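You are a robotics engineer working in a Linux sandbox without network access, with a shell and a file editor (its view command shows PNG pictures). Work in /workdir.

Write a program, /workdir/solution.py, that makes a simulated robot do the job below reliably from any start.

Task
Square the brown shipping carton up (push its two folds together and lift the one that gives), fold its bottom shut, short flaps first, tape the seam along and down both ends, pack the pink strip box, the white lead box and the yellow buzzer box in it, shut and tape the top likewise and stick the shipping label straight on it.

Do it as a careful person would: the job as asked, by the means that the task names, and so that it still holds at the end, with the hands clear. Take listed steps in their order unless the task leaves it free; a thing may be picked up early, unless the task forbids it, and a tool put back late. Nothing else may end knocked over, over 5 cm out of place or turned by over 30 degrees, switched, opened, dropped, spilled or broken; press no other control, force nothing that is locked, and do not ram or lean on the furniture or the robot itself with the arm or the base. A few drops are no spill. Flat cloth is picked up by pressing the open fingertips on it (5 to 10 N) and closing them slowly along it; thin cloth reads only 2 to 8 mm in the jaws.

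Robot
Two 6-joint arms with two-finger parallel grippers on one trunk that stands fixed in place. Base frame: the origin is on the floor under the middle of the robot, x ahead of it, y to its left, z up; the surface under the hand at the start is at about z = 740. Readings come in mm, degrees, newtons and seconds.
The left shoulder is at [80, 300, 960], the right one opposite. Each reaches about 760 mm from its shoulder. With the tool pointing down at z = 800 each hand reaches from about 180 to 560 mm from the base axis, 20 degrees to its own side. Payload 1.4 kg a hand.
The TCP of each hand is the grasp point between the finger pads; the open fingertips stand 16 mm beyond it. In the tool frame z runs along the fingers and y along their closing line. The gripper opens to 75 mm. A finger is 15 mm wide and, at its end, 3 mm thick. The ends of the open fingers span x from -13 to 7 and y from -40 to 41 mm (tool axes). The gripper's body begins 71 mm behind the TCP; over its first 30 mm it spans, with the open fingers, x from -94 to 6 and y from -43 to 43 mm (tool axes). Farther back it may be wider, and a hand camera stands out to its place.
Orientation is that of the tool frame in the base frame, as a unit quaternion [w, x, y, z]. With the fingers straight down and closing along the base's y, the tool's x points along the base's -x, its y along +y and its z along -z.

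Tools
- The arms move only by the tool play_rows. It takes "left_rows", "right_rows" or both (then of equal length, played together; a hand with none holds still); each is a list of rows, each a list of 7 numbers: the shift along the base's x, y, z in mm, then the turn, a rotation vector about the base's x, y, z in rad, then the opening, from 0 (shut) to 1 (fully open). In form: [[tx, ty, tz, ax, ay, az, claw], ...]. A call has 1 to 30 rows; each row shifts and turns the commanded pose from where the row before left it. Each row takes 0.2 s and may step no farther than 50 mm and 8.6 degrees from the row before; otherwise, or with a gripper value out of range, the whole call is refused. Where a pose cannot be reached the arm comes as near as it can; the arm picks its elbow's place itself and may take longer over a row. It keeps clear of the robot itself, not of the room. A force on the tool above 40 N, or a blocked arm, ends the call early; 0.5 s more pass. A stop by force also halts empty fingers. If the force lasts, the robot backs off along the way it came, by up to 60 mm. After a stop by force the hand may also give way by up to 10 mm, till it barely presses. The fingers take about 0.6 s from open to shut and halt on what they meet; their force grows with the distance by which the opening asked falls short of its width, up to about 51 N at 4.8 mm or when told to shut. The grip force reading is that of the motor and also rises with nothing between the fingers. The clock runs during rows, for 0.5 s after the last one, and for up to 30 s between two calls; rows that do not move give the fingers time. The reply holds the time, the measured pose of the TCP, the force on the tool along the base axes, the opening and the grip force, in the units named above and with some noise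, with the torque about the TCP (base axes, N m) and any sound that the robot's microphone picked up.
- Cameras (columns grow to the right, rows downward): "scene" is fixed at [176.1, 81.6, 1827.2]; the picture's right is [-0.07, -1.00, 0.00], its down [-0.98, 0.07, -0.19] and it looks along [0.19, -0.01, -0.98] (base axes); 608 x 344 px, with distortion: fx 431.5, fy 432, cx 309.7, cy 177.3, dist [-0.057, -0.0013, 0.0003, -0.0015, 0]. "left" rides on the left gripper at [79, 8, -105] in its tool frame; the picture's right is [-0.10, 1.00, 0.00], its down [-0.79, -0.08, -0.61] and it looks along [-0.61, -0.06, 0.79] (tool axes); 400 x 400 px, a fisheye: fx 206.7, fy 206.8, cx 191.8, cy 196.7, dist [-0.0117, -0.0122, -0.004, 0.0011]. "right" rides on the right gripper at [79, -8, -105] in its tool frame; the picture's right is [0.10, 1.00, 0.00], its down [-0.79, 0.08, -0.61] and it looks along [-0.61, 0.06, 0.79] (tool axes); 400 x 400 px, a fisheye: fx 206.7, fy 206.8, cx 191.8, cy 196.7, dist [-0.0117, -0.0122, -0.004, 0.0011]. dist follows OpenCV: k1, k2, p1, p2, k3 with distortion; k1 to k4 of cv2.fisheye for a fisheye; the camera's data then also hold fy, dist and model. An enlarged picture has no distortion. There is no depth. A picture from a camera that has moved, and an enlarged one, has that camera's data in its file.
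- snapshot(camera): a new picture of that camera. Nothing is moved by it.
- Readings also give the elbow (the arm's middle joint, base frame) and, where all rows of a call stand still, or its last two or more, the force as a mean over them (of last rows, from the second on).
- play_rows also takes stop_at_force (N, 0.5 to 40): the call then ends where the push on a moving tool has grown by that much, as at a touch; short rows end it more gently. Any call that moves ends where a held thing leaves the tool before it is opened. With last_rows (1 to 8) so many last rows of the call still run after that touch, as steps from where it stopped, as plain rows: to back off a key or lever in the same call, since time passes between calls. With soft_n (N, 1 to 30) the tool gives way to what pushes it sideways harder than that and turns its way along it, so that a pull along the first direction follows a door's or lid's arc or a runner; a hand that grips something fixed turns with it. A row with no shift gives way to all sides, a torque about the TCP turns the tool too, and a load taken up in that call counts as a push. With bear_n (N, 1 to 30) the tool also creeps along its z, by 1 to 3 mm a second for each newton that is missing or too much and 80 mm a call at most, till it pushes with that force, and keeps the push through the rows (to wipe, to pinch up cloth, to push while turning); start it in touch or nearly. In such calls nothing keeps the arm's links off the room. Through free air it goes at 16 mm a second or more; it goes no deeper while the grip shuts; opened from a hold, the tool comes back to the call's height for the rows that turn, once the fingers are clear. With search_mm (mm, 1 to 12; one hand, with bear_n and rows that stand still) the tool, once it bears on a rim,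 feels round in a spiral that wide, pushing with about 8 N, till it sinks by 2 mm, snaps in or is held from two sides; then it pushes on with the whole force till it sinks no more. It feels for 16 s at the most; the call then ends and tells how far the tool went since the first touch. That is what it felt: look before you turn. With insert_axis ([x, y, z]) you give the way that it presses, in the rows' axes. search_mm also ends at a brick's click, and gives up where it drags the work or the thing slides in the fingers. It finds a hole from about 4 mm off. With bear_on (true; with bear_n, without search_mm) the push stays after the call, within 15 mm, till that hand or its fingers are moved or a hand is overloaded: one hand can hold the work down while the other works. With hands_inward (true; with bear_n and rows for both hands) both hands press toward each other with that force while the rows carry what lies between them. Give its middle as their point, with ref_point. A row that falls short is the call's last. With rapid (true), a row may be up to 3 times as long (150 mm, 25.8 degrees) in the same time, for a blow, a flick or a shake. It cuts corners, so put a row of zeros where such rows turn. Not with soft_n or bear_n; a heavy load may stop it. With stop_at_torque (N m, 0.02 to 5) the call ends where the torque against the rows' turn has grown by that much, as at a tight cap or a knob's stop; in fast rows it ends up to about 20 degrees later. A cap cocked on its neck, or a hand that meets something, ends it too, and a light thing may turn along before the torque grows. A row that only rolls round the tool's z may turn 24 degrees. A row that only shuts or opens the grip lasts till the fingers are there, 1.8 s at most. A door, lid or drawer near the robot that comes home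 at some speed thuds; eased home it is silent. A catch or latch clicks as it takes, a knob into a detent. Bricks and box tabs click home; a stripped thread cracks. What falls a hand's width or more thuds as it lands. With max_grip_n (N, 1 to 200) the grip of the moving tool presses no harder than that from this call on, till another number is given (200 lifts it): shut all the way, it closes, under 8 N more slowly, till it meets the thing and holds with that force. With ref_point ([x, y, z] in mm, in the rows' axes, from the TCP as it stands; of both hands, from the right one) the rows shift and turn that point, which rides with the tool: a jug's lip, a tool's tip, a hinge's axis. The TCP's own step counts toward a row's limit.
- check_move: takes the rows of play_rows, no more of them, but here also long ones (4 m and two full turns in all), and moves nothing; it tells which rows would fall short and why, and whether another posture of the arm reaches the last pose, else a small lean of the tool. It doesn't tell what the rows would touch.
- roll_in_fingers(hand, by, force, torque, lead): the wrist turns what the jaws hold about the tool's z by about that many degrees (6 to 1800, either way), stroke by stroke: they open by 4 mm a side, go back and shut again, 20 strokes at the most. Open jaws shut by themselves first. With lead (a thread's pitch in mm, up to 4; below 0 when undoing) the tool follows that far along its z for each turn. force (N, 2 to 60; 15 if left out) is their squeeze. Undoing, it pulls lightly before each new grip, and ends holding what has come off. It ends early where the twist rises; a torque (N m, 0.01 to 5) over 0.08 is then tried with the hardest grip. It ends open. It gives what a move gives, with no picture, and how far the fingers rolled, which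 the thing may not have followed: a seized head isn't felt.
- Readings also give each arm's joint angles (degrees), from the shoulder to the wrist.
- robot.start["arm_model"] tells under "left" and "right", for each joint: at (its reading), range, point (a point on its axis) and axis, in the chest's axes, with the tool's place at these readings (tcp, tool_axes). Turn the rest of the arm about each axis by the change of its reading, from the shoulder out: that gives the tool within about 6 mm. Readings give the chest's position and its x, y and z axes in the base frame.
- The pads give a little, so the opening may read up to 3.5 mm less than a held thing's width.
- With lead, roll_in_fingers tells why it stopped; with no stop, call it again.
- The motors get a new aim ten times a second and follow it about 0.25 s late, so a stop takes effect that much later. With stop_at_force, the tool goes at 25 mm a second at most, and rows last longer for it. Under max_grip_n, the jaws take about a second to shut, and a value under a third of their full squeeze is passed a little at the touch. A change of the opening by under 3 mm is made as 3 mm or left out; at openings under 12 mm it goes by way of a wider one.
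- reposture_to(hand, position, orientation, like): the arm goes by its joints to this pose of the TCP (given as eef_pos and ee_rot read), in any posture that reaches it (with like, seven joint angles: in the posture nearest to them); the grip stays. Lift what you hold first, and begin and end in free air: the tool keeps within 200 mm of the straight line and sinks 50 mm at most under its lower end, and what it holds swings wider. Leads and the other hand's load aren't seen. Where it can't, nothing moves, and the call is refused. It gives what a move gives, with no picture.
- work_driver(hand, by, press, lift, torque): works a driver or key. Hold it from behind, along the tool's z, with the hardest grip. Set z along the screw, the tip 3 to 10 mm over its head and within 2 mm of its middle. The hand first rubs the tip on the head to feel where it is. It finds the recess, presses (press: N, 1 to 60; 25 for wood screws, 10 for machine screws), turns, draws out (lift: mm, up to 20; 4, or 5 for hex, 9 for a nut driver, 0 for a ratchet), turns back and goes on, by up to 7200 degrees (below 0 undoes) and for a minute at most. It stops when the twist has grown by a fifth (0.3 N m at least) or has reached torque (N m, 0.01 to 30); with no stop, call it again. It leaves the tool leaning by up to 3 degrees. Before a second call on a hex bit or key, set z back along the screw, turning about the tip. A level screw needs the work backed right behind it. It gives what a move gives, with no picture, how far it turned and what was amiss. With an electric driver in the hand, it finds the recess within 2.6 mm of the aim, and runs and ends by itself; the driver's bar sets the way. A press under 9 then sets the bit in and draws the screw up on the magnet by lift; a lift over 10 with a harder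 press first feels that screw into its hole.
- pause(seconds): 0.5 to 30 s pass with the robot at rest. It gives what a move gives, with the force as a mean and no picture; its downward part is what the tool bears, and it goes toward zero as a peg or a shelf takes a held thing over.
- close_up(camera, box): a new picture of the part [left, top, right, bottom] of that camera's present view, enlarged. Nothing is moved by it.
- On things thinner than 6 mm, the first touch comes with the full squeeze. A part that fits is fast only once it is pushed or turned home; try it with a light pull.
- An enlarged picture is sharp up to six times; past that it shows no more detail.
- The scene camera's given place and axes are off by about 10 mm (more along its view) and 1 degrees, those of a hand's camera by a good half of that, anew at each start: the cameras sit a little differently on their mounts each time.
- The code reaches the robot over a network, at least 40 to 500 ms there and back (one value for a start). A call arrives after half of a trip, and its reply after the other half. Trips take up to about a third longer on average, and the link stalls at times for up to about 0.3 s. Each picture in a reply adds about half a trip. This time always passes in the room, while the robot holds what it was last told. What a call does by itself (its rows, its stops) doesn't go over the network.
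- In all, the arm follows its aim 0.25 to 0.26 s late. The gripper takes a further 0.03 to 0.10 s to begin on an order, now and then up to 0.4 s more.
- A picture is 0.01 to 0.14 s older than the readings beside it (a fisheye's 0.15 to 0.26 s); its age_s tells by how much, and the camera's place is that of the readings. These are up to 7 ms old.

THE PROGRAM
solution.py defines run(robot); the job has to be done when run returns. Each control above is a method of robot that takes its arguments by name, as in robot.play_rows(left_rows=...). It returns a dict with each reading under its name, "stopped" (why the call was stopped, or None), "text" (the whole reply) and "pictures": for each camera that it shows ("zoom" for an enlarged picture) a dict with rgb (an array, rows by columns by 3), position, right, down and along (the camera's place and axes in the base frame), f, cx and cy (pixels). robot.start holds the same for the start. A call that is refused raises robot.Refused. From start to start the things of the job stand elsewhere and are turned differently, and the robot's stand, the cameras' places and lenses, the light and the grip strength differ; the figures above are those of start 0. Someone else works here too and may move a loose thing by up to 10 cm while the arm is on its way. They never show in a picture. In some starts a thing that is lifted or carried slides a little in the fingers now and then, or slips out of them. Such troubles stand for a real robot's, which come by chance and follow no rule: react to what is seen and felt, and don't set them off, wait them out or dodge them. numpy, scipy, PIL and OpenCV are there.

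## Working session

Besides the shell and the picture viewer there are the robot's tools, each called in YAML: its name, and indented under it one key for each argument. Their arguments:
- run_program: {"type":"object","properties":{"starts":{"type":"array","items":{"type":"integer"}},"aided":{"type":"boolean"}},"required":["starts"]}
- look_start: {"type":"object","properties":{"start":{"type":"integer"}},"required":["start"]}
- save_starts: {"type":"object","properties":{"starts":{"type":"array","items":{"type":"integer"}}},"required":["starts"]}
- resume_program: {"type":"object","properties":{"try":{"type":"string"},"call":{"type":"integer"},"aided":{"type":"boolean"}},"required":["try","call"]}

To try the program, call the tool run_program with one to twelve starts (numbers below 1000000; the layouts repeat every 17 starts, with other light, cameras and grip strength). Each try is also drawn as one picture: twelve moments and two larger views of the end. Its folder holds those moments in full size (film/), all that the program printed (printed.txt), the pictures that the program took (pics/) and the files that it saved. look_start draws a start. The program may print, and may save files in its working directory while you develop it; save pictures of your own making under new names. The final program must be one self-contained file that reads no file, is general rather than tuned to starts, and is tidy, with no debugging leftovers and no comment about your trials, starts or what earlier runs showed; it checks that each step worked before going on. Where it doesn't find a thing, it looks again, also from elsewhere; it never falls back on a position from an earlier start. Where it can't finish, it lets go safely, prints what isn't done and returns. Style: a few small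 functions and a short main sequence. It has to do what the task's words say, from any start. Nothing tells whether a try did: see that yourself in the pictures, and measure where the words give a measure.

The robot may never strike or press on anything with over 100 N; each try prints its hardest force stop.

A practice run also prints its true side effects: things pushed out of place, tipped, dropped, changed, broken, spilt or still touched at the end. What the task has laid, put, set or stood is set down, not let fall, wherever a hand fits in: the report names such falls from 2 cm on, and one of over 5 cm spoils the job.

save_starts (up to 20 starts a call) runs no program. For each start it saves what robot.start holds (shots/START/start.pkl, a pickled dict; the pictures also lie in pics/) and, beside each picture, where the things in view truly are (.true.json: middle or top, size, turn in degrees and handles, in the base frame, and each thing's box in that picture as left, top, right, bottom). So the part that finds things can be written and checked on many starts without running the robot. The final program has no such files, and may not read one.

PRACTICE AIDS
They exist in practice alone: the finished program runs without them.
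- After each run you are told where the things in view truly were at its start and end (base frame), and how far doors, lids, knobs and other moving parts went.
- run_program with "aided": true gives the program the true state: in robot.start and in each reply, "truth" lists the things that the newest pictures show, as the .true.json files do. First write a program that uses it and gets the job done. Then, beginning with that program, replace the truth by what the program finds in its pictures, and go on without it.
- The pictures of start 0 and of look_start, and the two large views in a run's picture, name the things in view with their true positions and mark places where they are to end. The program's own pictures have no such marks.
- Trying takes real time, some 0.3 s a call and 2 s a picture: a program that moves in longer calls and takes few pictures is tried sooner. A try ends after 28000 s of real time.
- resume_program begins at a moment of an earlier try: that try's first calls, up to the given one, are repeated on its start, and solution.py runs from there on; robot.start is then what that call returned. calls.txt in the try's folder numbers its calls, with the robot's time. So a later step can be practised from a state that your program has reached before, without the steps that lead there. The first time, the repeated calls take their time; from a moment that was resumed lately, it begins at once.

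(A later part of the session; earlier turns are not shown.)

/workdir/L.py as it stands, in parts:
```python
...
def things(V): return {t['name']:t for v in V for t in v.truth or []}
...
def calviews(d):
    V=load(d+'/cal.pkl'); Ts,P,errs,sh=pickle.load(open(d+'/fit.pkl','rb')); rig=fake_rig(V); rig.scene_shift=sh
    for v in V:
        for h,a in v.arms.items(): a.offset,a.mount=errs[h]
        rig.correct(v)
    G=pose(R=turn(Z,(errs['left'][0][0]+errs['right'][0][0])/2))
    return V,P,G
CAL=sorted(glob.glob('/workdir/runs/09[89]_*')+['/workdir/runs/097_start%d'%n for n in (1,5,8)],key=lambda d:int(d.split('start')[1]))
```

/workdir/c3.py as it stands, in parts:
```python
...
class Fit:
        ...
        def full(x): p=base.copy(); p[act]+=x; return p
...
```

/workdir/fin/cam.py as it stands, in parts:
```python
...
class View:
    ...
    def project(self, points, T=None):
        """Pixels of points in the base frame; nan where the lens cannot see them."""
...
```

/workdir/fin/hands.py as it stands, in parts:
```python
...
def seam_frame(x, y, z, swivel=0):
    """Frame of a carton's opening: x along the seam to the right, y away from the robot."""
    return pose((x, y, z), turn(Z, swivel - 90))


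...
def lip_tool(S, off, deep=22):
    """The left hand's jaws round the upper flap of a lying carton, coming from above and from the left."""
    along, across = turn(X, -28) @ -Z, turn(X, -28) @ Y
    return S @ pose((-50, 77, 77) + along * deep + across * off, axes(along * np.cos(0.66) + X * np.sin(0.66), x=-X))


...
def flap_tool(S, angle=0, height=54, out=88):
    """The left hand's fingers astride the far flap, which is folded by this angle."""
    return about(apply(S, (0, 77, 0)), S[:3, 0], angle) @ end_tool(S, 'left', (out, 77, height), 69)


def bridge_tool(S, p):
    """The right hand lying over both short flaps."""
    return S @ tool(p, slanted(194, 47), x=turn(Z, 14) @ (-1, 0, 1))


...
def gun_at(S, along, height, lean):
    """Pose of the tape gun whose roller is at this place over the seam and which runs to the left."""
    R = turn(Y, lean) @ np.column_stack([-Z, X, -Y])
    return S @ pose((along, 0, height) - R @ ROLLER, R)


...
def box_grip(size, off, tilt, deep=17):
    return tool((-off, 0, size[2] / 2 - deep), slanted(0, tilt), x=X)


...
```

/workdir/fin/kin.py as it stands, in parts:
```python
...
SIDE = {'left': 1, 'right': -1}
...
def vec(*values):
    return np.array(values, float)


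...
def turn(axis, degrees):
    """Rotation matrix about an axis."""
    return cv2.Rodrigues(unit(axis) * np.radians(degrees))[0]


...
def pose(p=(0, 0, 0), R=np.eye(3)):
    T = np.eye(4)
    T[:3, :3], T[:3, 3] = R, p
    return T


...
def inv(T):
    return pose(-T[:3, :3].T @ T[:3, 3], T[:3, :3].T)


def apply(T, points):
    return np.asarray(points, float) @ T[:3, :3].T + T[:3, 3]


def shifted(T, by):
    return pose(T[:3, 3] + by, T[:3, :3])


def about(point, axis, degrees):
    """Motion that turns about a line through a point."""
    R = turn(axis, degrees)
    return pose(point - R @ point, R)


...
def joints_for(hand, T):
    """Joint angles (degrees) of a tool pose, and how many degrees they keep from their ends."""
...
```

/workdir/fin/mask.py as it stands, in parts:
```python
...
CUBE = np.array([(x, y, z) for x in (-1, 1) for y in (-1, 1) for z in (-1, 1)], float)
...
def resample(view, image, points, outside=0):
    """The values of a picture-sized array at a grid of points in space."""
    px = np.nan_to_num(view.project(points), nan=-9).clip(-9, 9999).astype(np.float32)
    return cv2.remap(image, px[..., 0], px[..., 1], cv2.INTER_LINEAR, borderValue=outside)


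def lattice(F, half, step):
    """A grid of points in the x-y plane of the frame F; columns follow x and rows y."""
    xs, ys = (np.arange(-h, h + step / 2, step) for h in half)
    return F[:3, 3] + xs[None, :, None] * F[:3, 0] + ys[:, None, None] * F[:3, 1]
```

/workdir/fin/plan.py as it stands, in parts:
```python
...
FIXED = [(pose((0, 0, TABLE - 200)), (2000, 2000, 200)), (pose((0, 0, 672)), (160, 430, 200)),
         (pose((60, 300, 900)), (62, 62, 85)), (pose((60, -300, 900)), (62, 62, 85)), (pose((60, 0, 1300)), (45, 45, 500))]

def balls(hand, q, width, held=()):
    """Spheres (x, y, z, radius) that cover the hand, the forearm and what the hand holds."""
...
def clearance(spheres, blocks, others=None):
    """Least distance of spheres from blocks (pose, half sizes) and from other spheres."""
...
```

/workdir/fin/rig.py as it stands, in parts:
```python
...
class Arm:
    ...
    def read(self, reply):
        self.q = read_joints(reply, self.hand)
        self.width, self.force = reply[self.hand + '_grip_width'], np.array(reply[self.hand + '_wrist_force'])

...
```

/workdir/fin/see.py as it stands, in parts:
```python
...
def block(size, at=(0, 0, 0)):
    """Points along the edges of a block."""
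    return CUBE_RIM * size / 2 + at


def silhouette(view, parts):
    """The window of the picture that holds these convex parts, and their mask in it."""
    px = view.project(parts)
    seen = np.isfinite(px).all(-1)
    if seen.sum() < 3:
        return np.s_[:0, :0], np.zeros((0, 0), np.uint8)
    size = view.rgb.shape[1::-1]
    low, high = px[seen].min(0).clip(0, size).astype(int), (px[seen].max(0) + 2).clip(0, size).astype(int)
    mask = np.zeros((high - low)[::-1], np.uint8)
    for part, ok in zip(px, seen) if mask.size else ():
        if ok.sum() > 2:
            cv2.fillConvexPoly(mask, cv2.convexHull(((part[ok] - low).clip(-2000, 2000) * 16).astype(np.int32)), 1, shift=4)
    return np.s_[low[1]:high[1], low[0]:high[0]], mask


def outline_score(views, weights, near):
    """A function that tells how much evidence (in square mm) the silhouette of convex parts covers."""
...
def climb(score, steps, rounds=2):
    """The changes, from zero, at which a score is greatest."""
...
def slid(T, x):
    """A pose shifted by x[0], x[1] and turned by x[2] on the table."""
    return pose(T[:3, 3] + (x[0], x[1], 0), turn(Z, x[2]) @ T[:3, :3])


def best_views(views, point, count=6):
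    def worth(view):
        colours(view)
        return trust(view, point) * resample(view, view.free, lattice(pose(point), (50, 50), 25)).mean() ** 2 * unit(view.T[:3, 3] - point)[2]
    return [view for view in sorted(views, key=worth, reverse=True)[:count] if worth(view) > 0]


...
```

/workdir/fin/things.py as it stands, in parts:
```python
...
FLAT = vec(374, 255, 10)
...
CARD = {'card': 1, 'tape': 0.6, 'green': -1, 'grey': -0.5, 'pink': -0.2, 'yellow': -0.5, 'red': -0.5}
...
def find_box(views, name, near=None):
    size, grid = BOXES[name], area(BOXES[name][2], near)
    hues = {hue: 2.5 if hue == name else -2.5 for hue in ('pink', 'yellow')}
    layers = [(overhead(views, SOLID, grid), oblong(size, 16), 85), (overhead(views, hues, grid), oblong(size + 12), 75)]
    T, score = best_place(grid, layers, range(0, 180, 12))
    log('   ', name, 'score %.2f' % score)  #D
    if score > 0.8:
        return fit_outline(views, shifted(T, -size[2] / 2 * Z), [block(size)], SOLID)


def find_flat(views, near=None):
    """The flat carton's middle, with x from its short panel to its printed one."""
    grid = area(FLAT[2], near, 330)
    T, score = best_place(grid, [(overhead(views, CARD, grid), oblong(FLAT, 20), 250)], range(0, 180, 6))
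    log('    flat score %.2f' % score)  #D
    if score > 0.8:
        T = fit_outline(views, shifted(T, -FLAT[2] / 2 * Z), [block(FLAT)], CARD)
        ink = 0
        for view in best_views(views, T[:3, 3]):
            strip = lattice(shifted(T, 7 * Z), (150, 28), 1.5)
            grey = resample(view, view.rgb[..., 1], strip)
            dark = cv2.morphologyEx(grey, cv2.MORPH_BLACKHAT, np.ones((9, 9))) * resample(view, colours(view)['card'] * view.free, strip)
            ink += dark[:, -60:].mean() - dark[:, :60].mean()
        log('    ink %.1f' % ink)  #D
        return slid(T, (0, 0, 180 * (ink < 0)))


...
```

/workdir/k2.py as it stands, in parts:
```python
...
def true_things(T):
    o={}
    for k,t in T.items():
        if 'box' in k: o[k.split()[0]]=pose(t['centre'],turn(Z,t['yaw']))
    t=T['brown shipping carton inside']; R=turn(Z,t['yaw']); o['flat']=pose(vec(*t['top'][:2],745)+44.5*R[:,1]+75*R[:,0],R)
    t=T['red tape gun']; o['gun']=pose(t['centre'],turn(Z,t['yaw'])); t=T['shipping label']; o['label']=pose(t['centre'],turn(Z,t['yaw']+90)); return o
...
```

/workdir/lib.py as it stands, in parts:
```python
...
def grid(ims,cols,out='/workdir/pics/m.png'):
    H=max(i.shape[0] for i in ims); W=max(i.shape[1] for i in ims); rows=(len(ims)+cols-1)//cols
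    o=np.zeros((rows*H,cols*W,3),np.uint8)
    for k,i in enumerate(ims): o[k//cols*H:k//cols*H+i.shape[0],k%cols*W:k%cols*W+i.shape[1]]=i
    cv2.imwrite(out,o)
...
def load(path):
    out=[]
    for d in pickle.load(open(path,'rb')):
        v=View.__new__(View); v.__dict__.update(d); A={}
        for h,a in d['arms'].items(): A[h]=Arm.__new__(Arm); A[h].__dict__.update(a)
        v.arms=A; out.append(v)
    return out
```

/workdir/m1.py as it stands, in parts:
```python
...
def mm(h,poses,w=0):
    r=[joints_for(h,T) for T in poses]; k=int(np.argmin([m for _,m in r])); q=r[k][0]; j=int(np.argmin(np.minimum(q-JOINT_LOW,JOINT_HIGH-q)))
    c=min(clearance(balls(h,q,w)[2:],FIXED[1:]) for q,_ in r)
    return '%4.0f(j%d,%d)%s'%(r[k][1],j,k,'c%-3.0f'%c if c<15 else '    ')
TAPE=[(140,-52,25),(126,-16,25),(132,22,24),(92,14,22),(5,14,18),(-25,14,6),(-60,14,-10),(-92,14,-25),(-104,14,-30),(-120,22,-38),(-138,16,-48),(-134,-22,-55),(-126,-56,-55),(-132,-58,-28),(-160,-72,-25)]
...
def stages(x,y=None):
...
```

View /workdir/pics/a.png

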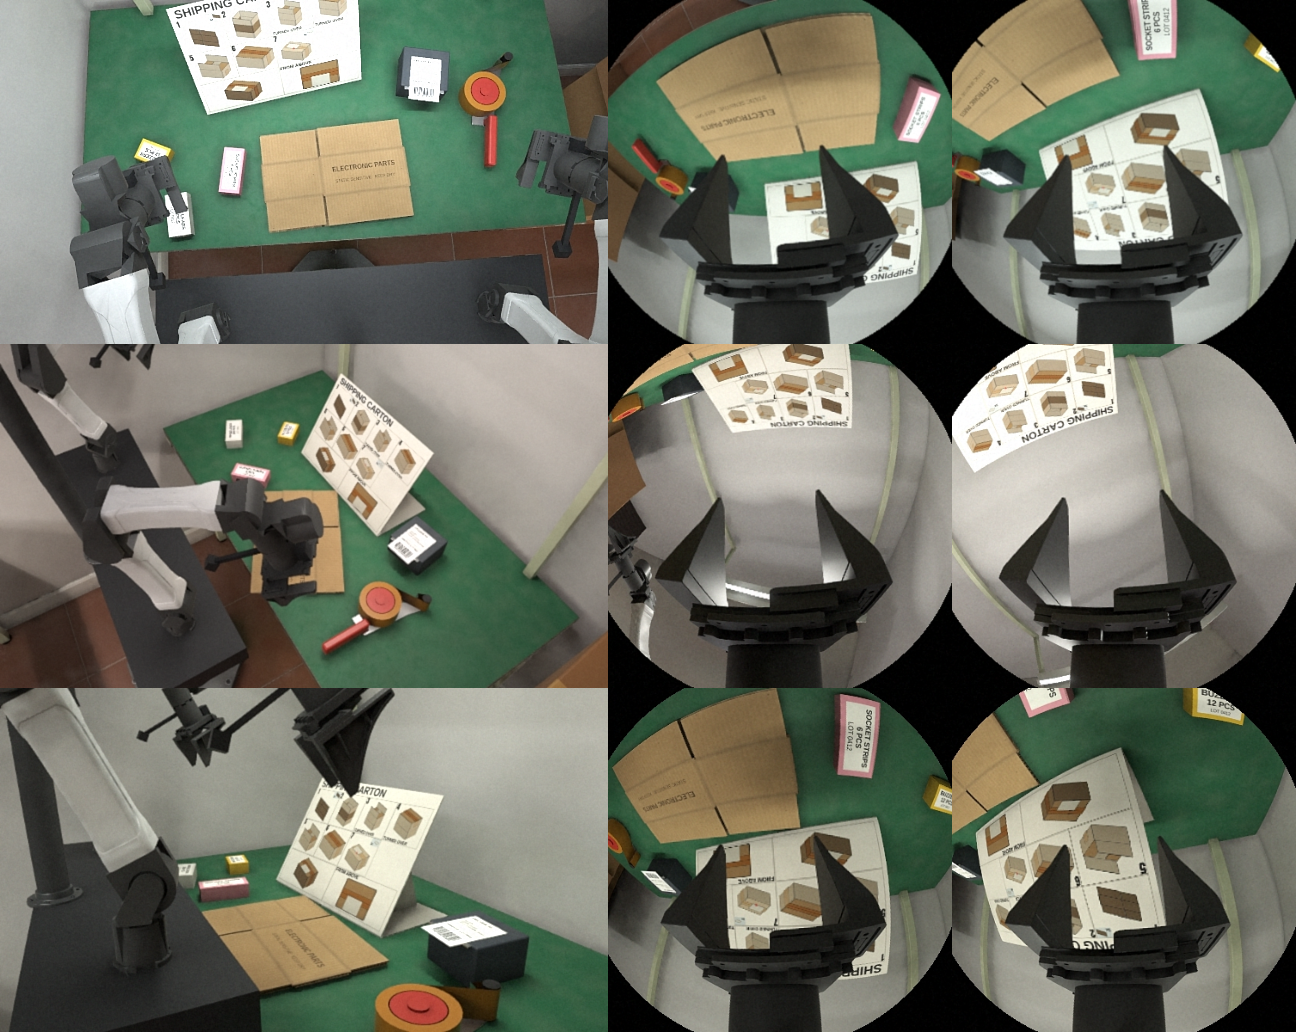

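View /workdir/pics/m.png

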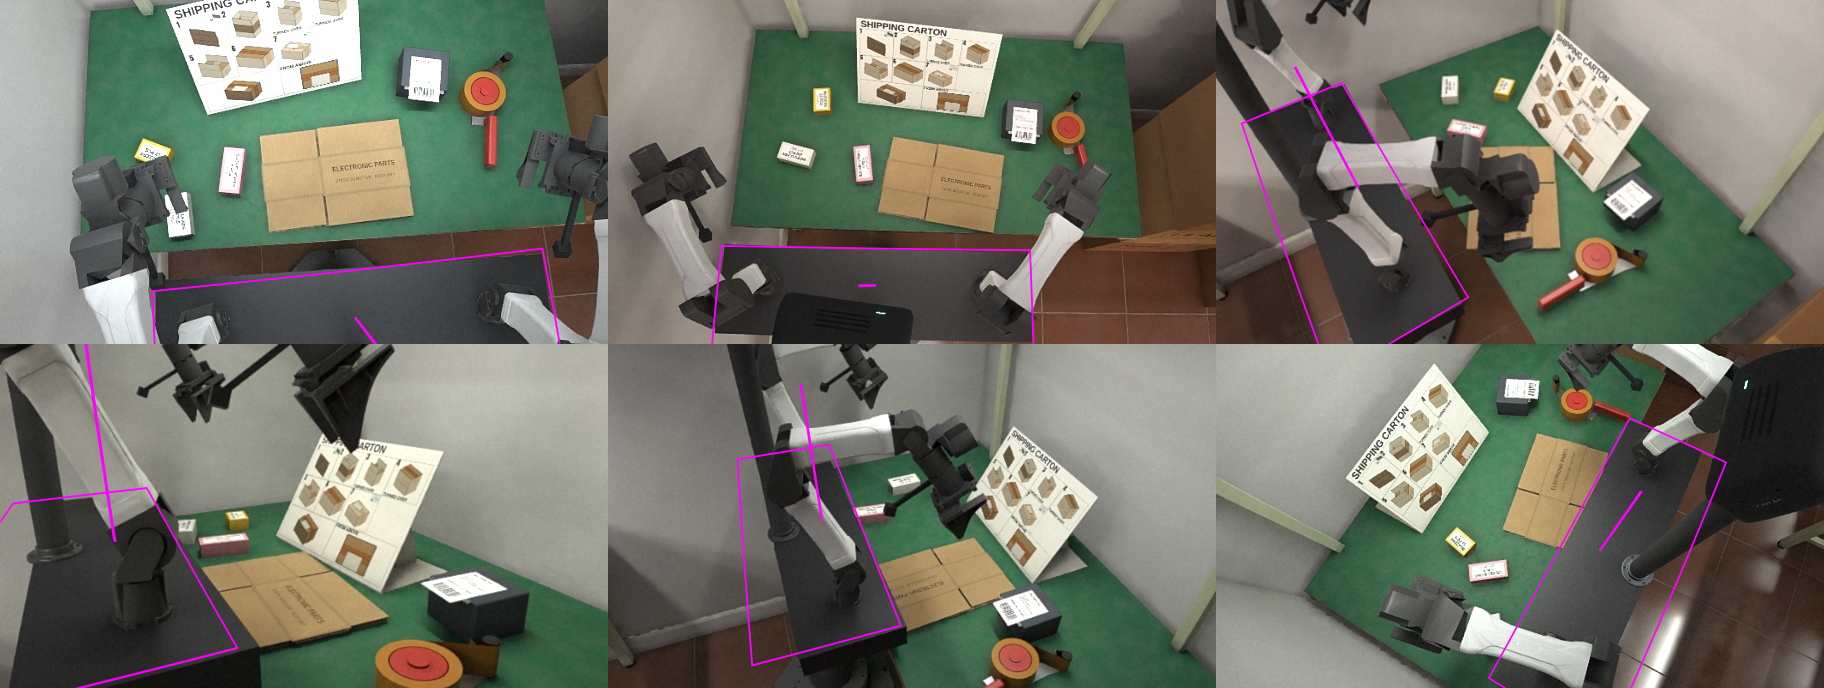

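```bash
cd /workdir && sed -i 's/(pose((60, 0, 1300)), (45, 45, 500))/(pose((-70, 0, 1300)), (40, 40, 500))/' fin/plan.py && cat > m2.py <<'EOF'
from m1 import *
o=stages(410)
for k in ('sq left','flip left','lip','843 cage0 left','843 flap','843 cover'):
    h,P,*w=o[k]; B=np.vstack([balls(h,joints_for(h,T)[0],(w or [0])[0]) for T in P]); low=B[B[:,2]-B[:,3]<790]
    print(k,'lowest',(B[:,2]-B[:,3]).min().round(),low[np.argsort(low[:,1]+low[:,3])[-3:]].round().tolist() if len(low) else '')
GB=[(-135,-17,0,22),(-95,-17,0,22),(-50,-17,0,25),(36,8,0,62),(100,-30,0,36),(138,-48,0,32)]
held=[(*apply(inv(GRIP_TO_TAPE),b[:3]),b[3]) for b in GB]
print('tape top: rows swivel, cols x; y=-60 / -110')
for y in (-20,-60,-110):
  for sw in (20,30,40,50,60):
    r=[]
    for x in (330,350,370,390,410):
        S=seam_frame(x,y,843,sw); Q=[joints_for('right',gun_at(S,*t)@GRIP_TO_TAPE) for t in TAPE]
        r.append('%3.0f/%3.0f'%(min(m for _,m in Q),min(clearance(balls('right',q,30,held),FIXED[1:]) for q,_ in Q)))
    print(y,sw,r)
print('flap top / lip')
for y in (20,-30,-80,-130):
  for sw in (-15,0,15):
    print(y,sw,[mm('left',[flap_tool(S,0,70,155),flap_tool(S),flap_tool(S,40),flap_tool(S,69),flap_tool(S,66,62,150)]) for x in (360,385,410) for S in [seam_frame(x,y,843,sw)]],[mm('right',[bridge_tool(S,p) for p in ((40,-30,100),(-52,-44,2))]) for S in [seam_frame(385,y,843,sw)]],
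     [mm('left',[shifted(lip_tool(S,8,-30),25*Y),lip_tool(S,22)],60) for x in (345,400) for S in [seam_frame(x,y,819,sw)@pose((0,-50.5,0),turn(X,90))]])
EOF
python3 m2.py
```

```text
sq left lowest 737.0 [[417.0, 254.0, 798.0, 20.0], [417.0, 254.0, 798.0, 20.0], [417.0, 254.0, 798.0, 20.0]]
flip left lowest 774.0 [[400.0, 251.0, 796.0, 22.0], [400.0, 276.0, 807.0, 22.0]]
lip lowest 866.0 
843 cage0 left lowest 805.0 
843 flap lowest 834.0 
843 cover lowest 844.0 
tape top: rows swivel, cols x; y=-60 / -110
-20 20 [' 11/-40', ' 13/-40', ' 14/-39', ' 16/-19', ' 18/  1']
-20 30 [' 15/-26', ' 17/-26', ' 19/-12', ' 21/ -2', ' 24/  4']
-20 40 [' 20/-19', ' 22/ -8', ' 25/ -5', ' 27/ -4', ' 30/  9']
-20 50 [' 25/-22', ' 28/ -4', ' 31/  4', ' 32/  4', ' 32/  7']
-20 60 [' 26/-42', ' 26/-22', ' 26/ -2', ' 26/  4', ' 25/  5']
-60 20 [' 11/ -5', ' 13/ -4', ' 15/ -3', ' 17/  1', ' 19/ 13']
-60 30 [' 15/ -7', ' 17/ -3', ' 20/  4', ' 22/ 13', ' 24/ 28']
-60 40 [' 19/ -2', ' 22/  4', ' 25/  4', ' 27/  4', ' 30/ 13']
-60 50 [' 24/-28', ' 27/ -9', ' 28/  4', ' 28/  4', ' 28/  7']
-60 60 [' 20/-42', ' 20/-22', ' 20/ -2', ' 21/  4', ' 21/  5']
-110 20 [' 11/  4', ' 13/  5', ' 15/ 16', ' 17/ 32', ' 20/ 50']
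-110 30 [' 15/  4', ' 17/  4', ' 20/  4', ' 22/ 13', ' 25/ 28']
-110 40 [' 18/ -3', ' 21/  4', ' 24/  4', ' 27/  4', ' 29/ 13']
-110 50 [' 20/-29', ' 20/ -9', ' 20/  4', ' 20/  4', ' 22/  7']
-110 60 [' 11/-34', ' 11/-20', ' 11/ -2', ' 11/  4', ' 12/  5']
flap top / lip
20 -15 [' -53(j5,4)    ', ' -50(j5,4)    ', ' -53(j3,0)    '] [' -21(j5,1)    '] ['  -6(j2,0)c-32', '  -5(j2,0)c-11']
20 0 ['  -5(j3,3)    ', '   2(j3,3)    ', '   7(j3,3)    '] ['  -0(j5,1)    '] ['   1(j2,0)c-4 ', '   0(j2,0)c-1 ']
20 15 [' -34(j3,4)c-25', ' -22(j3,3)c0  ', ' -14(j3,3)    '] ['  16(j3,0)    '] ['  18(j2,1)c-5 ', '  17(j2,0)c7  ']
-30 -15 ['  -3(j3,0)    ', ' -13(j3,0)    ', ' -36(j3,0)    '] [' -14(j5,1)    '] ['  -4(j2,0)c-5 ', '  -0(j2,0)c-6 ']
-30 0 ['  -7(j3,3)    ', '  -1(j3,3)    ', '   4(j3,3)    '] ['   9(j5,1)    '] ['  10(j2,0)c-4 ', '   9(j2,0)c8  ']
-30 15 [' -35(j3,4)c-21', ' -23(j3,4)c3  ', ' -14(j3,4)    '] ['  10(j3,0)    '] ['  28(j4,0)c-5 ', '  28(j2,0)c7  ']
-80 -15 ['  13(j3,0)    ', '   4(j3,0)    ', ' -18(j3,0)    '] ['  -4(j5,1)    '] ['   4(j2,0)c7  ', '   7(j2,0)    ']
-80 0 ['  -5(j3,3)    ', '   0(j3,3)    ', '   5(j3,3)    '] ['  19(j5,1)    '] ['  20(j2,0)c-4 ', '  19(j2,0)c8  ']
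-80 15 [' -26(j3,4)c-13', ' -18(j3,4)c10 ', ' -12(j3,4)    '] ['   4(j3,0)    '] ['  28(j4,0)c-5 ', '  36(j4,0)c7  ']
-130 -15 ['  14(j3,3)    ', '  19(j3,3)    ', '  -4(j2,0)    '] ['   7(j5,1)    '] ['  14(j2,0)c7  ', '  17(j2,0)    ']
-130 0 ['  -1(j3,4)    ', '   4(j3,4)    ', '   8(j3,3)    '] ['  15(j3,0)    '] ['  31(j2,0)c-4 ', '  31(j2,0)c8  ']
-130 15 [' -16(j3,4)c4  ', ' -11(j3,4)c13 ', '  -6(j3,4)    '] ['  -2(j3,0)    '] ['  29(j4,0)c-5 ', '  35(j4,0)c7  ']
```

```bash
cd /workdir && df -h . | tail -1 && du -sh runs && cat > m3.py <<'EOF'
from L import *
A=pickle.load(open('layouts.pkl','rb'))
def bg(size,off,tilt,side,deep=17):
    H=box_grip(size,off,tilt,deep); return about(H[:3,3],X,side)@H
for n,o in A.items():
    s=''
    for k in BOXES:
        B=o[k]; r=np.hypot(*(B[:2,3]-(60,300)))
        if r<480: continue
        for h in SIDE:
            best=[]
            for side in (0,12,-12):
                c=[(round(min(min(joints_for(h,shifted(T,z*Z))[1] for z in (0,50)),25)-abs(t)*.1),t,off) for f in (0,180) for t in range(-60,61,10) for off in (-20,0,20) for T in [B@pose(R=turn(Z,f))@bg(BOXES[k],off,t,side)]]
                best.append(max(c))
            s+='\n    %s r%.0f %s %s'%(k,r,h,best)
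    if s: print(n,s)
EOF
python3 m3.py
```

```text
/dev/vda        252G  3.2G   79G   4% /
1.7G	runs
2 
    white r542 left [(23, -20, 0), (24, -10, -20), (22, -30, 20)]
    white r542 right [(-53, -60, -20), (-63, -60, -20), (-45, -60, -20)]
    yellow r684 left [(19, -60, 0), (20, -50, 0), (19, -60, -20)]
    yellow r684 right [(19, -60, -20), (9, -60, -20), (19, -60, -20)]
3 
    yellow r548 left [(22, -30, 20), (20, -50, 20), (24, -10, 0)]
    yellow r548 right [(-142, -60, 0), (-104, -60, -20), (-114, 40, 20)]
5 
    yellow r594 left [(22, -30, 0), (22, -30, 20), (22, -30, -20)]
    yellow r594 right [(-59, -60, -20), (-60, 60, 20), (-43, -60, -20)]
6 
    yellow r604 left [(21, -30, -20), (21, -40, -20), (22, -30, 0)]
    yellow r604 right [(-214, 10, -20), (-160, 0, 20), (-161, -10, -20)]
7 
    yellow r626 left [(-22, -60, -20), (19, -50, -20), (11, 40, 20)]
    yellow r626 right [(23, -20, -20), (23, -20, 0), (23, -20, -20)]
8 
    yellow r591 left [(21, -40, 0), (23, -20, -20), (20, -50, -20)]
    yellow r591 right [(-38, -60, -20), (-38, -60, -20), (-38, -60, -20)]
10 
    yellow r522 left [(24, -10, -20), (24, -10, -20), (24, -10, -20)]
    yellow r522 right [(-138, -60, -20), (-123, 50, 20), (-111, -60, -20)]
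11 
    yellow r514 left [(23, 20, 0), (25, 0, 20), (23, 20, 20)]
    yellow r514 right [(21, -40, -20), (21, -40, -20), (20, -50, 0)]
12 
    yellow r577 left [(22, -30, 20), (22, -30, -20), (23, -20, 0)]
    yellow r577 right [(-169, 20, -20), (-120, 0, 20), (-121, -20, 0)]
14 
    pink r602 left [(20, -50, 0), (5, -60, -20), (22, -30, 0)]
    pink r602 right [(21, -40, 20), (24, -10, -20), (19, -60, 20)]
```

```bash
cd /workdir && python3 - <<'EOF'
import re
s=open('fin/see.py').read()
s=s.replace('''def silhouette(view, parts):''','''def tiles(size, counts):
    """A block cut into smaller ones, whose edges stay nearly straight in a fisheye."""
    return np.array([(CUBE / 2 + np.r_[k] + 0.5) * size / counts - size / 2 for k in np.ndindex(*counts)])


def silhouette(view, parts):''')
open('fin/see.py','w').write(s)
s=open('fin/things.py').read()
s=s.replace("[block(FLAT)], CARD","tiles(FLAT, (7, 5, 1)), CARD")
s=s.replace("    hues = {hue: 2.5 if hue == name else -2.5 for hue in ('pink', 'yellow')}","    hues = {hue: 2.5 if hue == name else -2.5 for hue in ('pink', 'yellow', 'tape', 'red')}")
open('fin/things.py','w').write(s)
EOF
(python3 k2.py 0 1 2 3 4 5 6 7 8 > /tmp/a.txt & python3 k2.py 9 10 11 12 13 14 15 16 > /tmp/b.txt; wait); cat /tmp/a.txt /tmp/b.txt | sed 's/table.*leaf/ /' | cut -c1-210
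python3 - <<'EOF'
from L import *
from k2 import true_things
ims=[]
for n in (0,4,11):
    V,P,G=calviews(CAL[n]); F,G2=pickle.load(open(CAL[n]+'/things.pkl','rb')); T=things(V); Gt=G2@true_things(T)['gun']
    if n==0: print(T['red tape gun'])
    for v in best_views(V,Gt[:3,3],1)+[v for v in V if v.camera=='scene' and np.abs(v.project(Gt[:3,3])-v.rgb.shape[1::-1]*vec(.5,.5)).max()<170][-1:]:
        im=resample(v,v.rgb[:,:,::-1].copy(),lattice(Gt@pose((0,0,-5)),(180,90),.4))[::-1].copy()
        for x in range(-160,161,40): cv2.line(im,(int((x+180)/.4),0),(int((x+180)/.4),450),(255,255,0),1)
        for y in (-40,-17,0,40): cv2.line(im,(0,int((90-y)/.4)),(900,int((90-y)/.4)),(255,255,0) if y!=-17 else (0,255,0),1)
        ims.append(im)
grid(ims,2)
EOF
```

```text
    pink score 1.99
    white score 1.64
    yellow score 1.89
    flat score 1.79
    ink -32.4
    gun score 1.86
    label score 2.27
_start0 9s []   [615. 123. 740.] G [0.3 1.5 0. ] -2.2 -2.1
      pin [-0.4 -0. ] -0.0 whi [ 1.2 -1.3] -0.3 yel [ 0.1 -0.8] 61.9 fla [ 0.6 -2.1] -0.3 gun [0.5 2.3] 1.5 lab [-2.  2.] -0.2
    pink score 1.88
    white score 1.35
    yellow score 1.65
    flat score 1.54
    ink -34.5
    gun score 1.90
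    label score 2.40
_start1 9s []   [744. -22. 740.] G [-1.   0.2  0. ] -0.3 -0.6
      pin [-0.6 -0.1] -0.5 whi [ 2.  -2.2] -0.7 yel [-0.1 -1.2] -1.6 fla [-1.1 -1.8] 1.4 gun [1.2 3.7] 1.0 lab [-1.5  1.7] 0.2
    pink score 2.03
    white score 1.31
    yellow score 1.17
    flat score 1.46
    ink -26.0
    gun score 2.04
    label score 2.29
_start2 9s []   [780. -12. 740.] G [-13.2  -2.7   0. ] 2.4 2.4
      pin [-0.1 -0.8] -0.3 whi [ 0.7 -1.1] -0.5 yel [-112.5  232.6] 20.4 fla [ 1.1 -2.3] 0.4 gun [-0.2  2.7] 1.8 lab [-1.5  1.5] 0.0
    pink score 1.68
    white score 1.27
    yellow score 1.53
    flat score 1.62
    ink -46.6
    gun score 2.00
    label score 2.59
_start3 9s []   [771.  74. 740.] G [-6.9  4.   0. ] -1.8 -1.9
      pin [-0.1  0.1] -1.0 whi [ 0.7 -1.6] -0.1 yel [-0.9 -1.6] 1.4 fla [1.1 1.4] 0.5 gun [0.4 0.5] 2.2 lab [-1.1  1.1] 0.5
    pink score 2.09
    white score 1.33
    yellow score 1.40
    flat score 1.32
    ink -14.6
    gun score 2.09
    label score 2.52
_start4 9s []   [672. -60. 740.] G [3.7 0.9 0. ] -0.9 -1.2
      pin [ 0.6 -0.4] 0.0 whi [ 1.  -0.8] -0.6 yel [ 0.1 -0.9] 0.3 fla [-2.2 -1.8] 1.1 gun [1. 2.] 1.8 lab [-0.5  1.9] -0.1
    pink score 1.91
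    white score 1.34
    yellow score 1.51
    flat score 1.68
    ink -2.1
    gun score 1.89
    label score 2.51
_start5 8s []   [ 623. -122.  740.] G [-8.9 -1.9  0. ] -0.8 -0.9
      pin [ 1.6 -0.9] 0.2 whi [ 0.2 -1.9] -0.4 yel [-0.  -0.5] -1.9 fla [-0.1 -4.5] -0.6 gun [-0.2  3.6] 2.2 lab [-1.4  4.1] -0.3
    pink score 1.94
    white score 1.14
    yellow score 1.40
    flat score 1.76
    ink -24.1
    gun score 2.03
    label score 2.44
_start6 9s []   [722. -53. 740.] G [-2.2  2.3  0. ] -2.5 -2.5
      pin [ 0.5 -0.3] 0.0 whi [-0.7 -2.4] 0.7 yel [ 0.  -0.9] -0.9 fla [ 1.6 -1.9] -0.4 gun [0.4 2.5] 2.4 lab [-1.8  3. ] -0.6
    pink score 2.12
    white score 1.30
    yellow score 1.39
    flat score 1.61
    ink -36.2
    gun score 1.84
    label score 2.55
_start7 8s []   [633.  -5. 740.] G [-5. -3.  0.] 0.5 0.3
      pin [ 1.1 -1.5] 0.4 whi [2.  1.3] -0.5 yel [-1.6 -0.6] -0.1 fla [-3.3  0.3] 1.2 gun [ 3.5 -0.6] 4.2 lab [-1.6  1.1] 0.2
    pink score 1.73
    white score 1.33
    yellow score 1.43
    flat score 1.47
    ink -33.0
    gun score 1.55
    label score 2.53
_start8 8s []   [635. -72. 740.] G [-13.   5.   0.] -1.8 -1.6
      pin [-0.5  3.4] -1.9 whi [1.6 1.4] -0.2 yel [-1.  -1.6] 1.8 fla [-0.6 -4.6] 0.5 gun [2.6 0.8] 1.1 lab [-2.   0.6] -0.4
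    pink score 2.00
    white score 1.44
    yellow score 1.84
    flat score 1.67
    ink -9.8
    gun score 1.83
    label score 2.30
_start9 9s []   [478.  53. 740.] G [ 5.3 -1.7  0. ] 2.5 2.5
      pin [ 0.8 -0.5] -0.5 whi [ 0.5 -1.6] -1.7 yel [ 0.6 -3.9] -1.1 fla [ 0.5 -4.8] -0.3 gun [1.9 6.7] 2.8 lab [-4.3  4.1] -1.5
    pink score 1.75
    white score 1.23
    yellow score 1.55
    flat score 1.72
    ink -34.0
    gun score 2.05
    label score 2.52
start10 9s []   [656.  74. 740.] G [-7.2  0.8  0. ] 2.2 1.7
      pin [-0.7 -1.3] -1.3 whi [ 0.9 -2.9] -0.3 yel [ 0.1 -3.9] -0.9 fla [1.9 1.1] -0.7 gun [1.1 3.9] 2.5 lab [-3.3  3.1] -0.3
    pink score 2.14
    white score 1.34
    yellow score 1.41
    flat score 1.80
    ink -21.8
    gun score 1.97
    label score 2.62
start11 9s []   [612.  -7. 740.] G [-8.1 -6.1  0. ] 1.3 1.5
      pin [-1. -1.] -0.4 whi [2.2 0.7] -0.5 yel [-0.8 -0.8] 0.2 fla [-0.3 -3.4] -0.4 gun [1.9 2.3] 2.9 lab [-2.1  2.1] 0.0
    pink score 1.94
    white score 1.36
    yellow score 1.31
    flat score 1.76
    ink -38.8
    gun score 2.00
    label score 2.49
start12 9s []   [699.  46. 740.] G [-7.7  4.5  0. ] -0.2 -0.6
      pin [ 1.7 -1.9] -0.3 whi [ 1.2 -3.3] -0.0 yel [-1.7 -0.6] 1.0 fla [ 1.4 -3.3] -0.6 gun [1.4 5. ] 2.6 lab [-4.   4.1] 0.8
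    pink score 1.87
    white score 1.55
    yellow score 1.69
    flat score 1.59
    ink -28.2
    gun score 2.05
    label score 2.53
start13 9s []   [572. -10. 740.] G [-10.3  -2.8   0. ] 0.7 0.6
      pin [0.7 3.2] 0.4 whi [0.6 2.1] -1.4 yel [-0.4  0.1] -0.3 fla [-2.5 -2. ] 1.0 gun [ 3.4 -2.9] 3.1 lab [-1.8 -0.6] -0.1
    pink score 1.77
    white score 1.31
    yellow score 1.76
    flat score 1.83
    ink -11.0
    gun score 2.07
    label score 2.38
start14 9s []   [ 623. -101.  740.] G [-2.1  2.8  0. ] -2.7 -3.0
      pin [ 0.9 -0.7] -2.9 whi [0.5 0.7] 0.1 yel [0.2 1. ] -0.8 fla [-1. -4.] 0.9 gun [0.7 1. ] 4.4 lab [-1.3  2. ] 0.4
    pink score 2.23
    white score 1.36
    yellow score 1.89
    flat score 1.72
    ink -2.2
    gun score 1.99
    label score 2.62
start15 8s []   [587.  17. 740.] G [-3.8 -6.3  0. ] 1.0 1.3
      pin [ 1.  -0.5] -0.6 whi [0.  1.3] -0.5 yel [ 0.  -0.3] -1.2 fla [-1.3 -3.7] 0.4 gun [1.1 1.8] 2.9 lab [-0.9  1.4] 0.3
    pink score 1.97
    white score 1.26
    yellow score 1.60
    flat score 1.55
    ink -6.3
    gun score 1.34
    label score 2.44
start16 8s []   [574. -58. 740.] G [-1.3 -3.6  0. ] 2.8 3.0
      pin [2.1 1.1] 0.4 whi [0.4 1.2] -0.4 yel [0.5 0.1] 0.3 fla [-6.2 -0.7] -0.3 gun [ 4.2 -1.6] 4.2 lab [-1.  0.] -0.8
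{'name': 'red tape gun', 'centre': [542.0, -391.0, 769.0], 'size': [307.0, 125.0, 58.0], 'yaw': -10.0, 'tilt': 0, 'foot_top_z': [740.0, 798.0], 'handles': [[447.0, -391.0, 769.0]]}
```

View /workdir/pics/m.png

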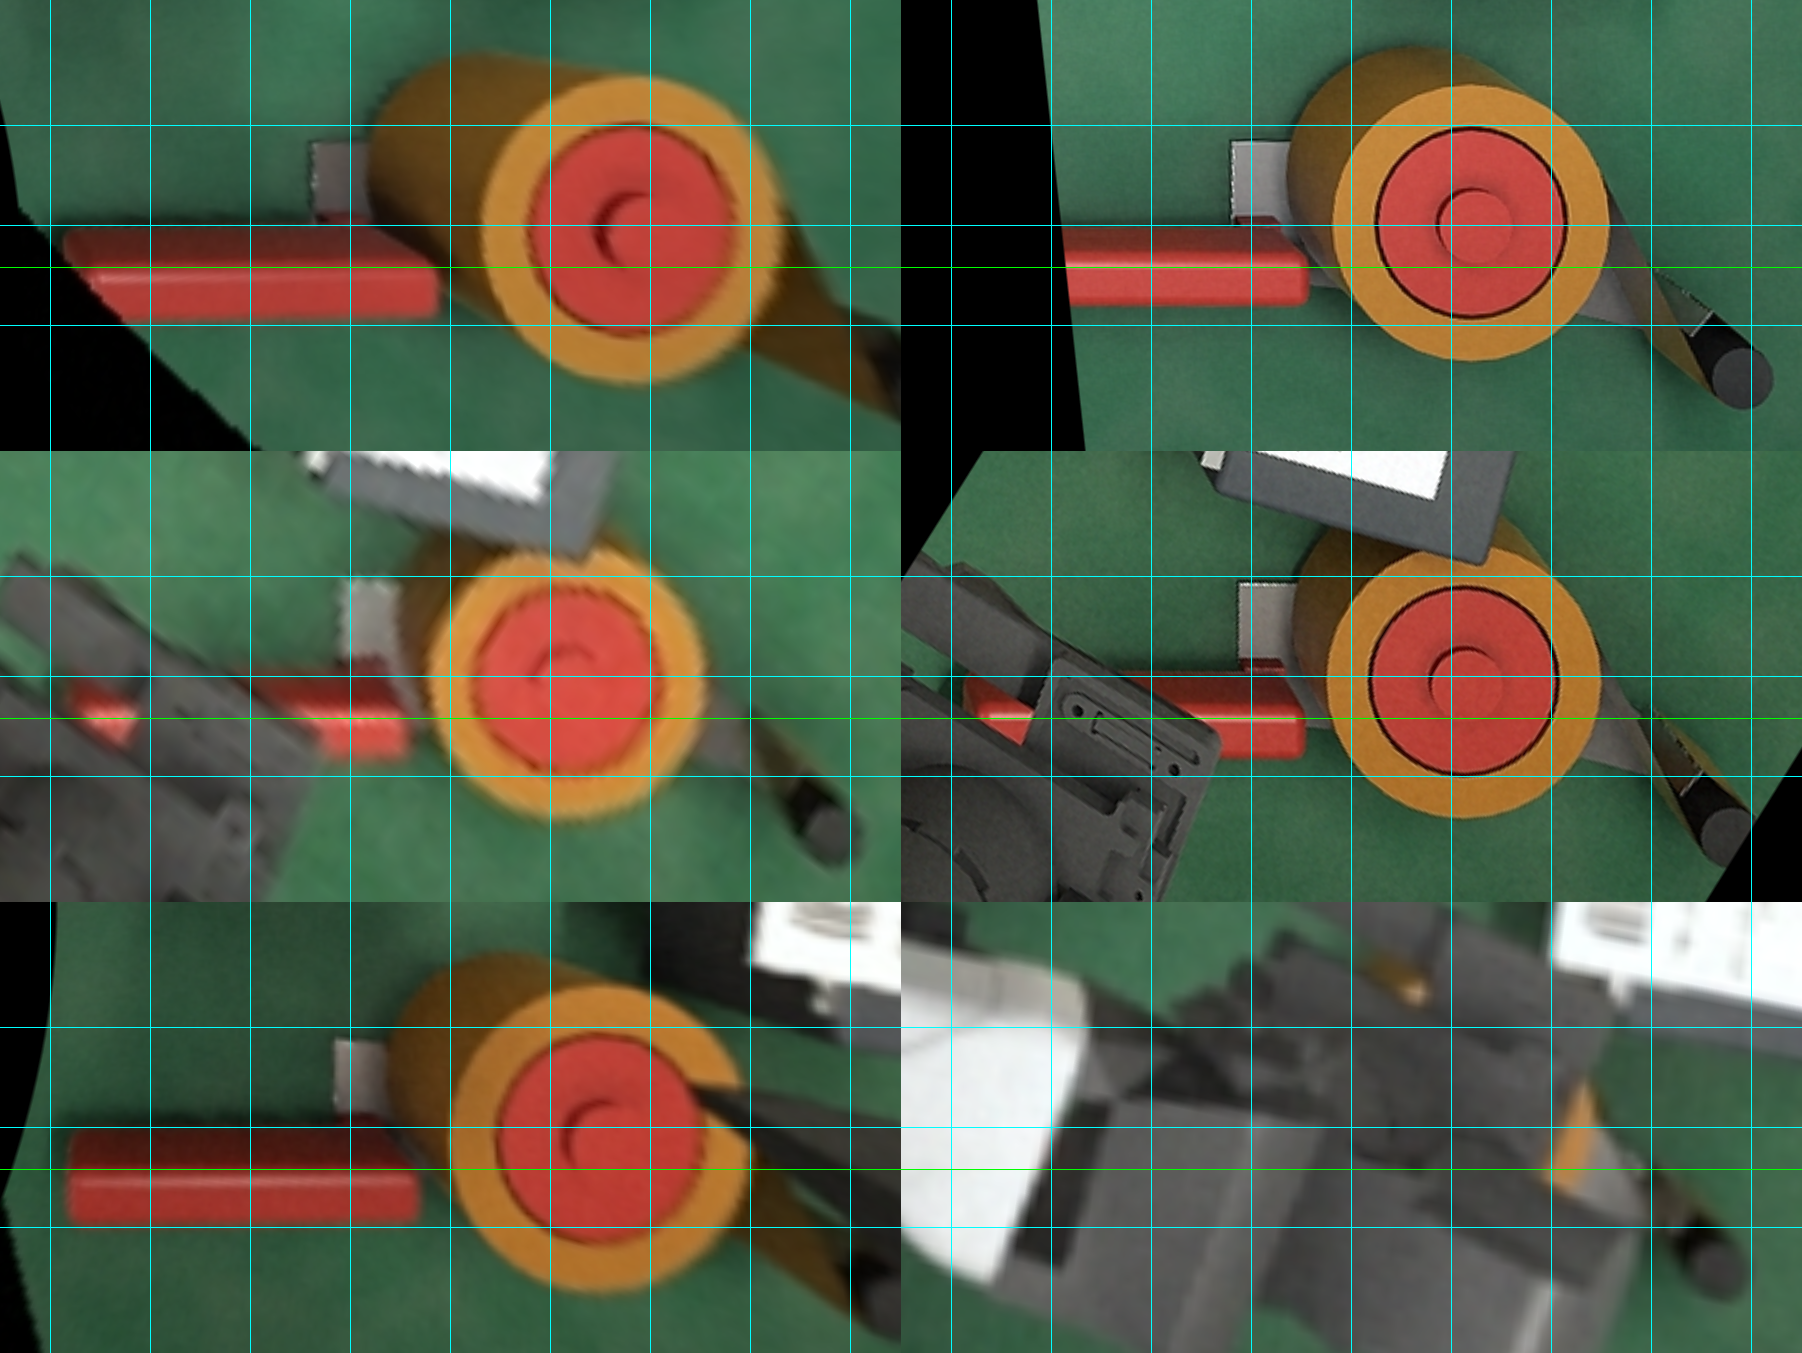

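```bash
cd /workdir && cat > k4.py <<'EOF'
from L import *
from k2 import true_things,yaw_of
RED={'red':1,'pink':.3,'tape':-1,'green':-1,'grey':-.6,'card':-1,'yellow':-1}
def parts(p):
    hub=np.array([(36+p[0]+(37+p[2])*np.cos(a),8+p[1]+(37+p[2])*np.sin(a),24+p[3]) for a in np.arange(32)*np.pi/16])
    return np.array([hub,block(vec(128+p[4],22+p[5],30+p[6]),(-89+p[7],-17+p[8],p[9]))])
D=[]
for n in (0,1,3,4,6,8,11,12,15):
    V,P,G=calviews(CAL[n]); F,G2=pickle.load(open(CAL[n]+'/things.pkl','rb')); T=G2@true_things(things(V))['gun']; D.append([T,outline_score(best_views(V,T[:3,3],4),RED,T[:3,3])])
p=np.zeros(10)
for it in range(2):
    p=p+climb(lambda x:sum(s(apply(T,parts(p+x))) for T,s in D),np.full(10,3.),1); print(p)
    for d in D:
        x=climb(lambda x:d[1](apply(slid(d[0],x),parts(p))),vec(5,5,3)); print('  ',x)
        if it==0: d[0]=slid(d[0],x)
EOF
time python3 k4.py; grep -h -o "w [0-9.]*" runs/085_start0/log.txt | sort | uniq -c; grep -h grip_width runs/085_start0/calls.txt | head -2
```

```text
[ 0.36  4.35 -1.82 -0.28  0.49 -4.75 -4.    2.76  1.95  0.54]
   [-1.68  1.07  0.64]
   [-0.54  1.27 -0.18]
   [ 0.07 -1.43  0.01]
   [-1.08  0.93 -0.89]
   [-1.42  2.15  1.17]
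   [ 2.48 -1.17  0.66]
   [ 0.06 -0.03  0.5 ]
   [-1.38  2.23  0.03]
   [-0.03 -0.09  0.19]
[ 0.43  4.4  -1.86 -0.1  -2.15 -4.73 -4.65  3.27  2.12  0.67]
   [ 0.31 -0.43 -0.17]
   [-0.09 -0.25 -0.04]
   [-0.13 -0.12  0.14]
   [0.28 1.07 0.26]
   [0.42 0.06 0.28]
   [0. 0. 0.]
   [-0.23 -0.29 -0.11]
   [-0.06  0.01  0.04]
   [0. 0. 0.]
      9 w 
      1 w 0.0
real	0m17.423s
user	0m16.833s
sys	0m0.493s
```

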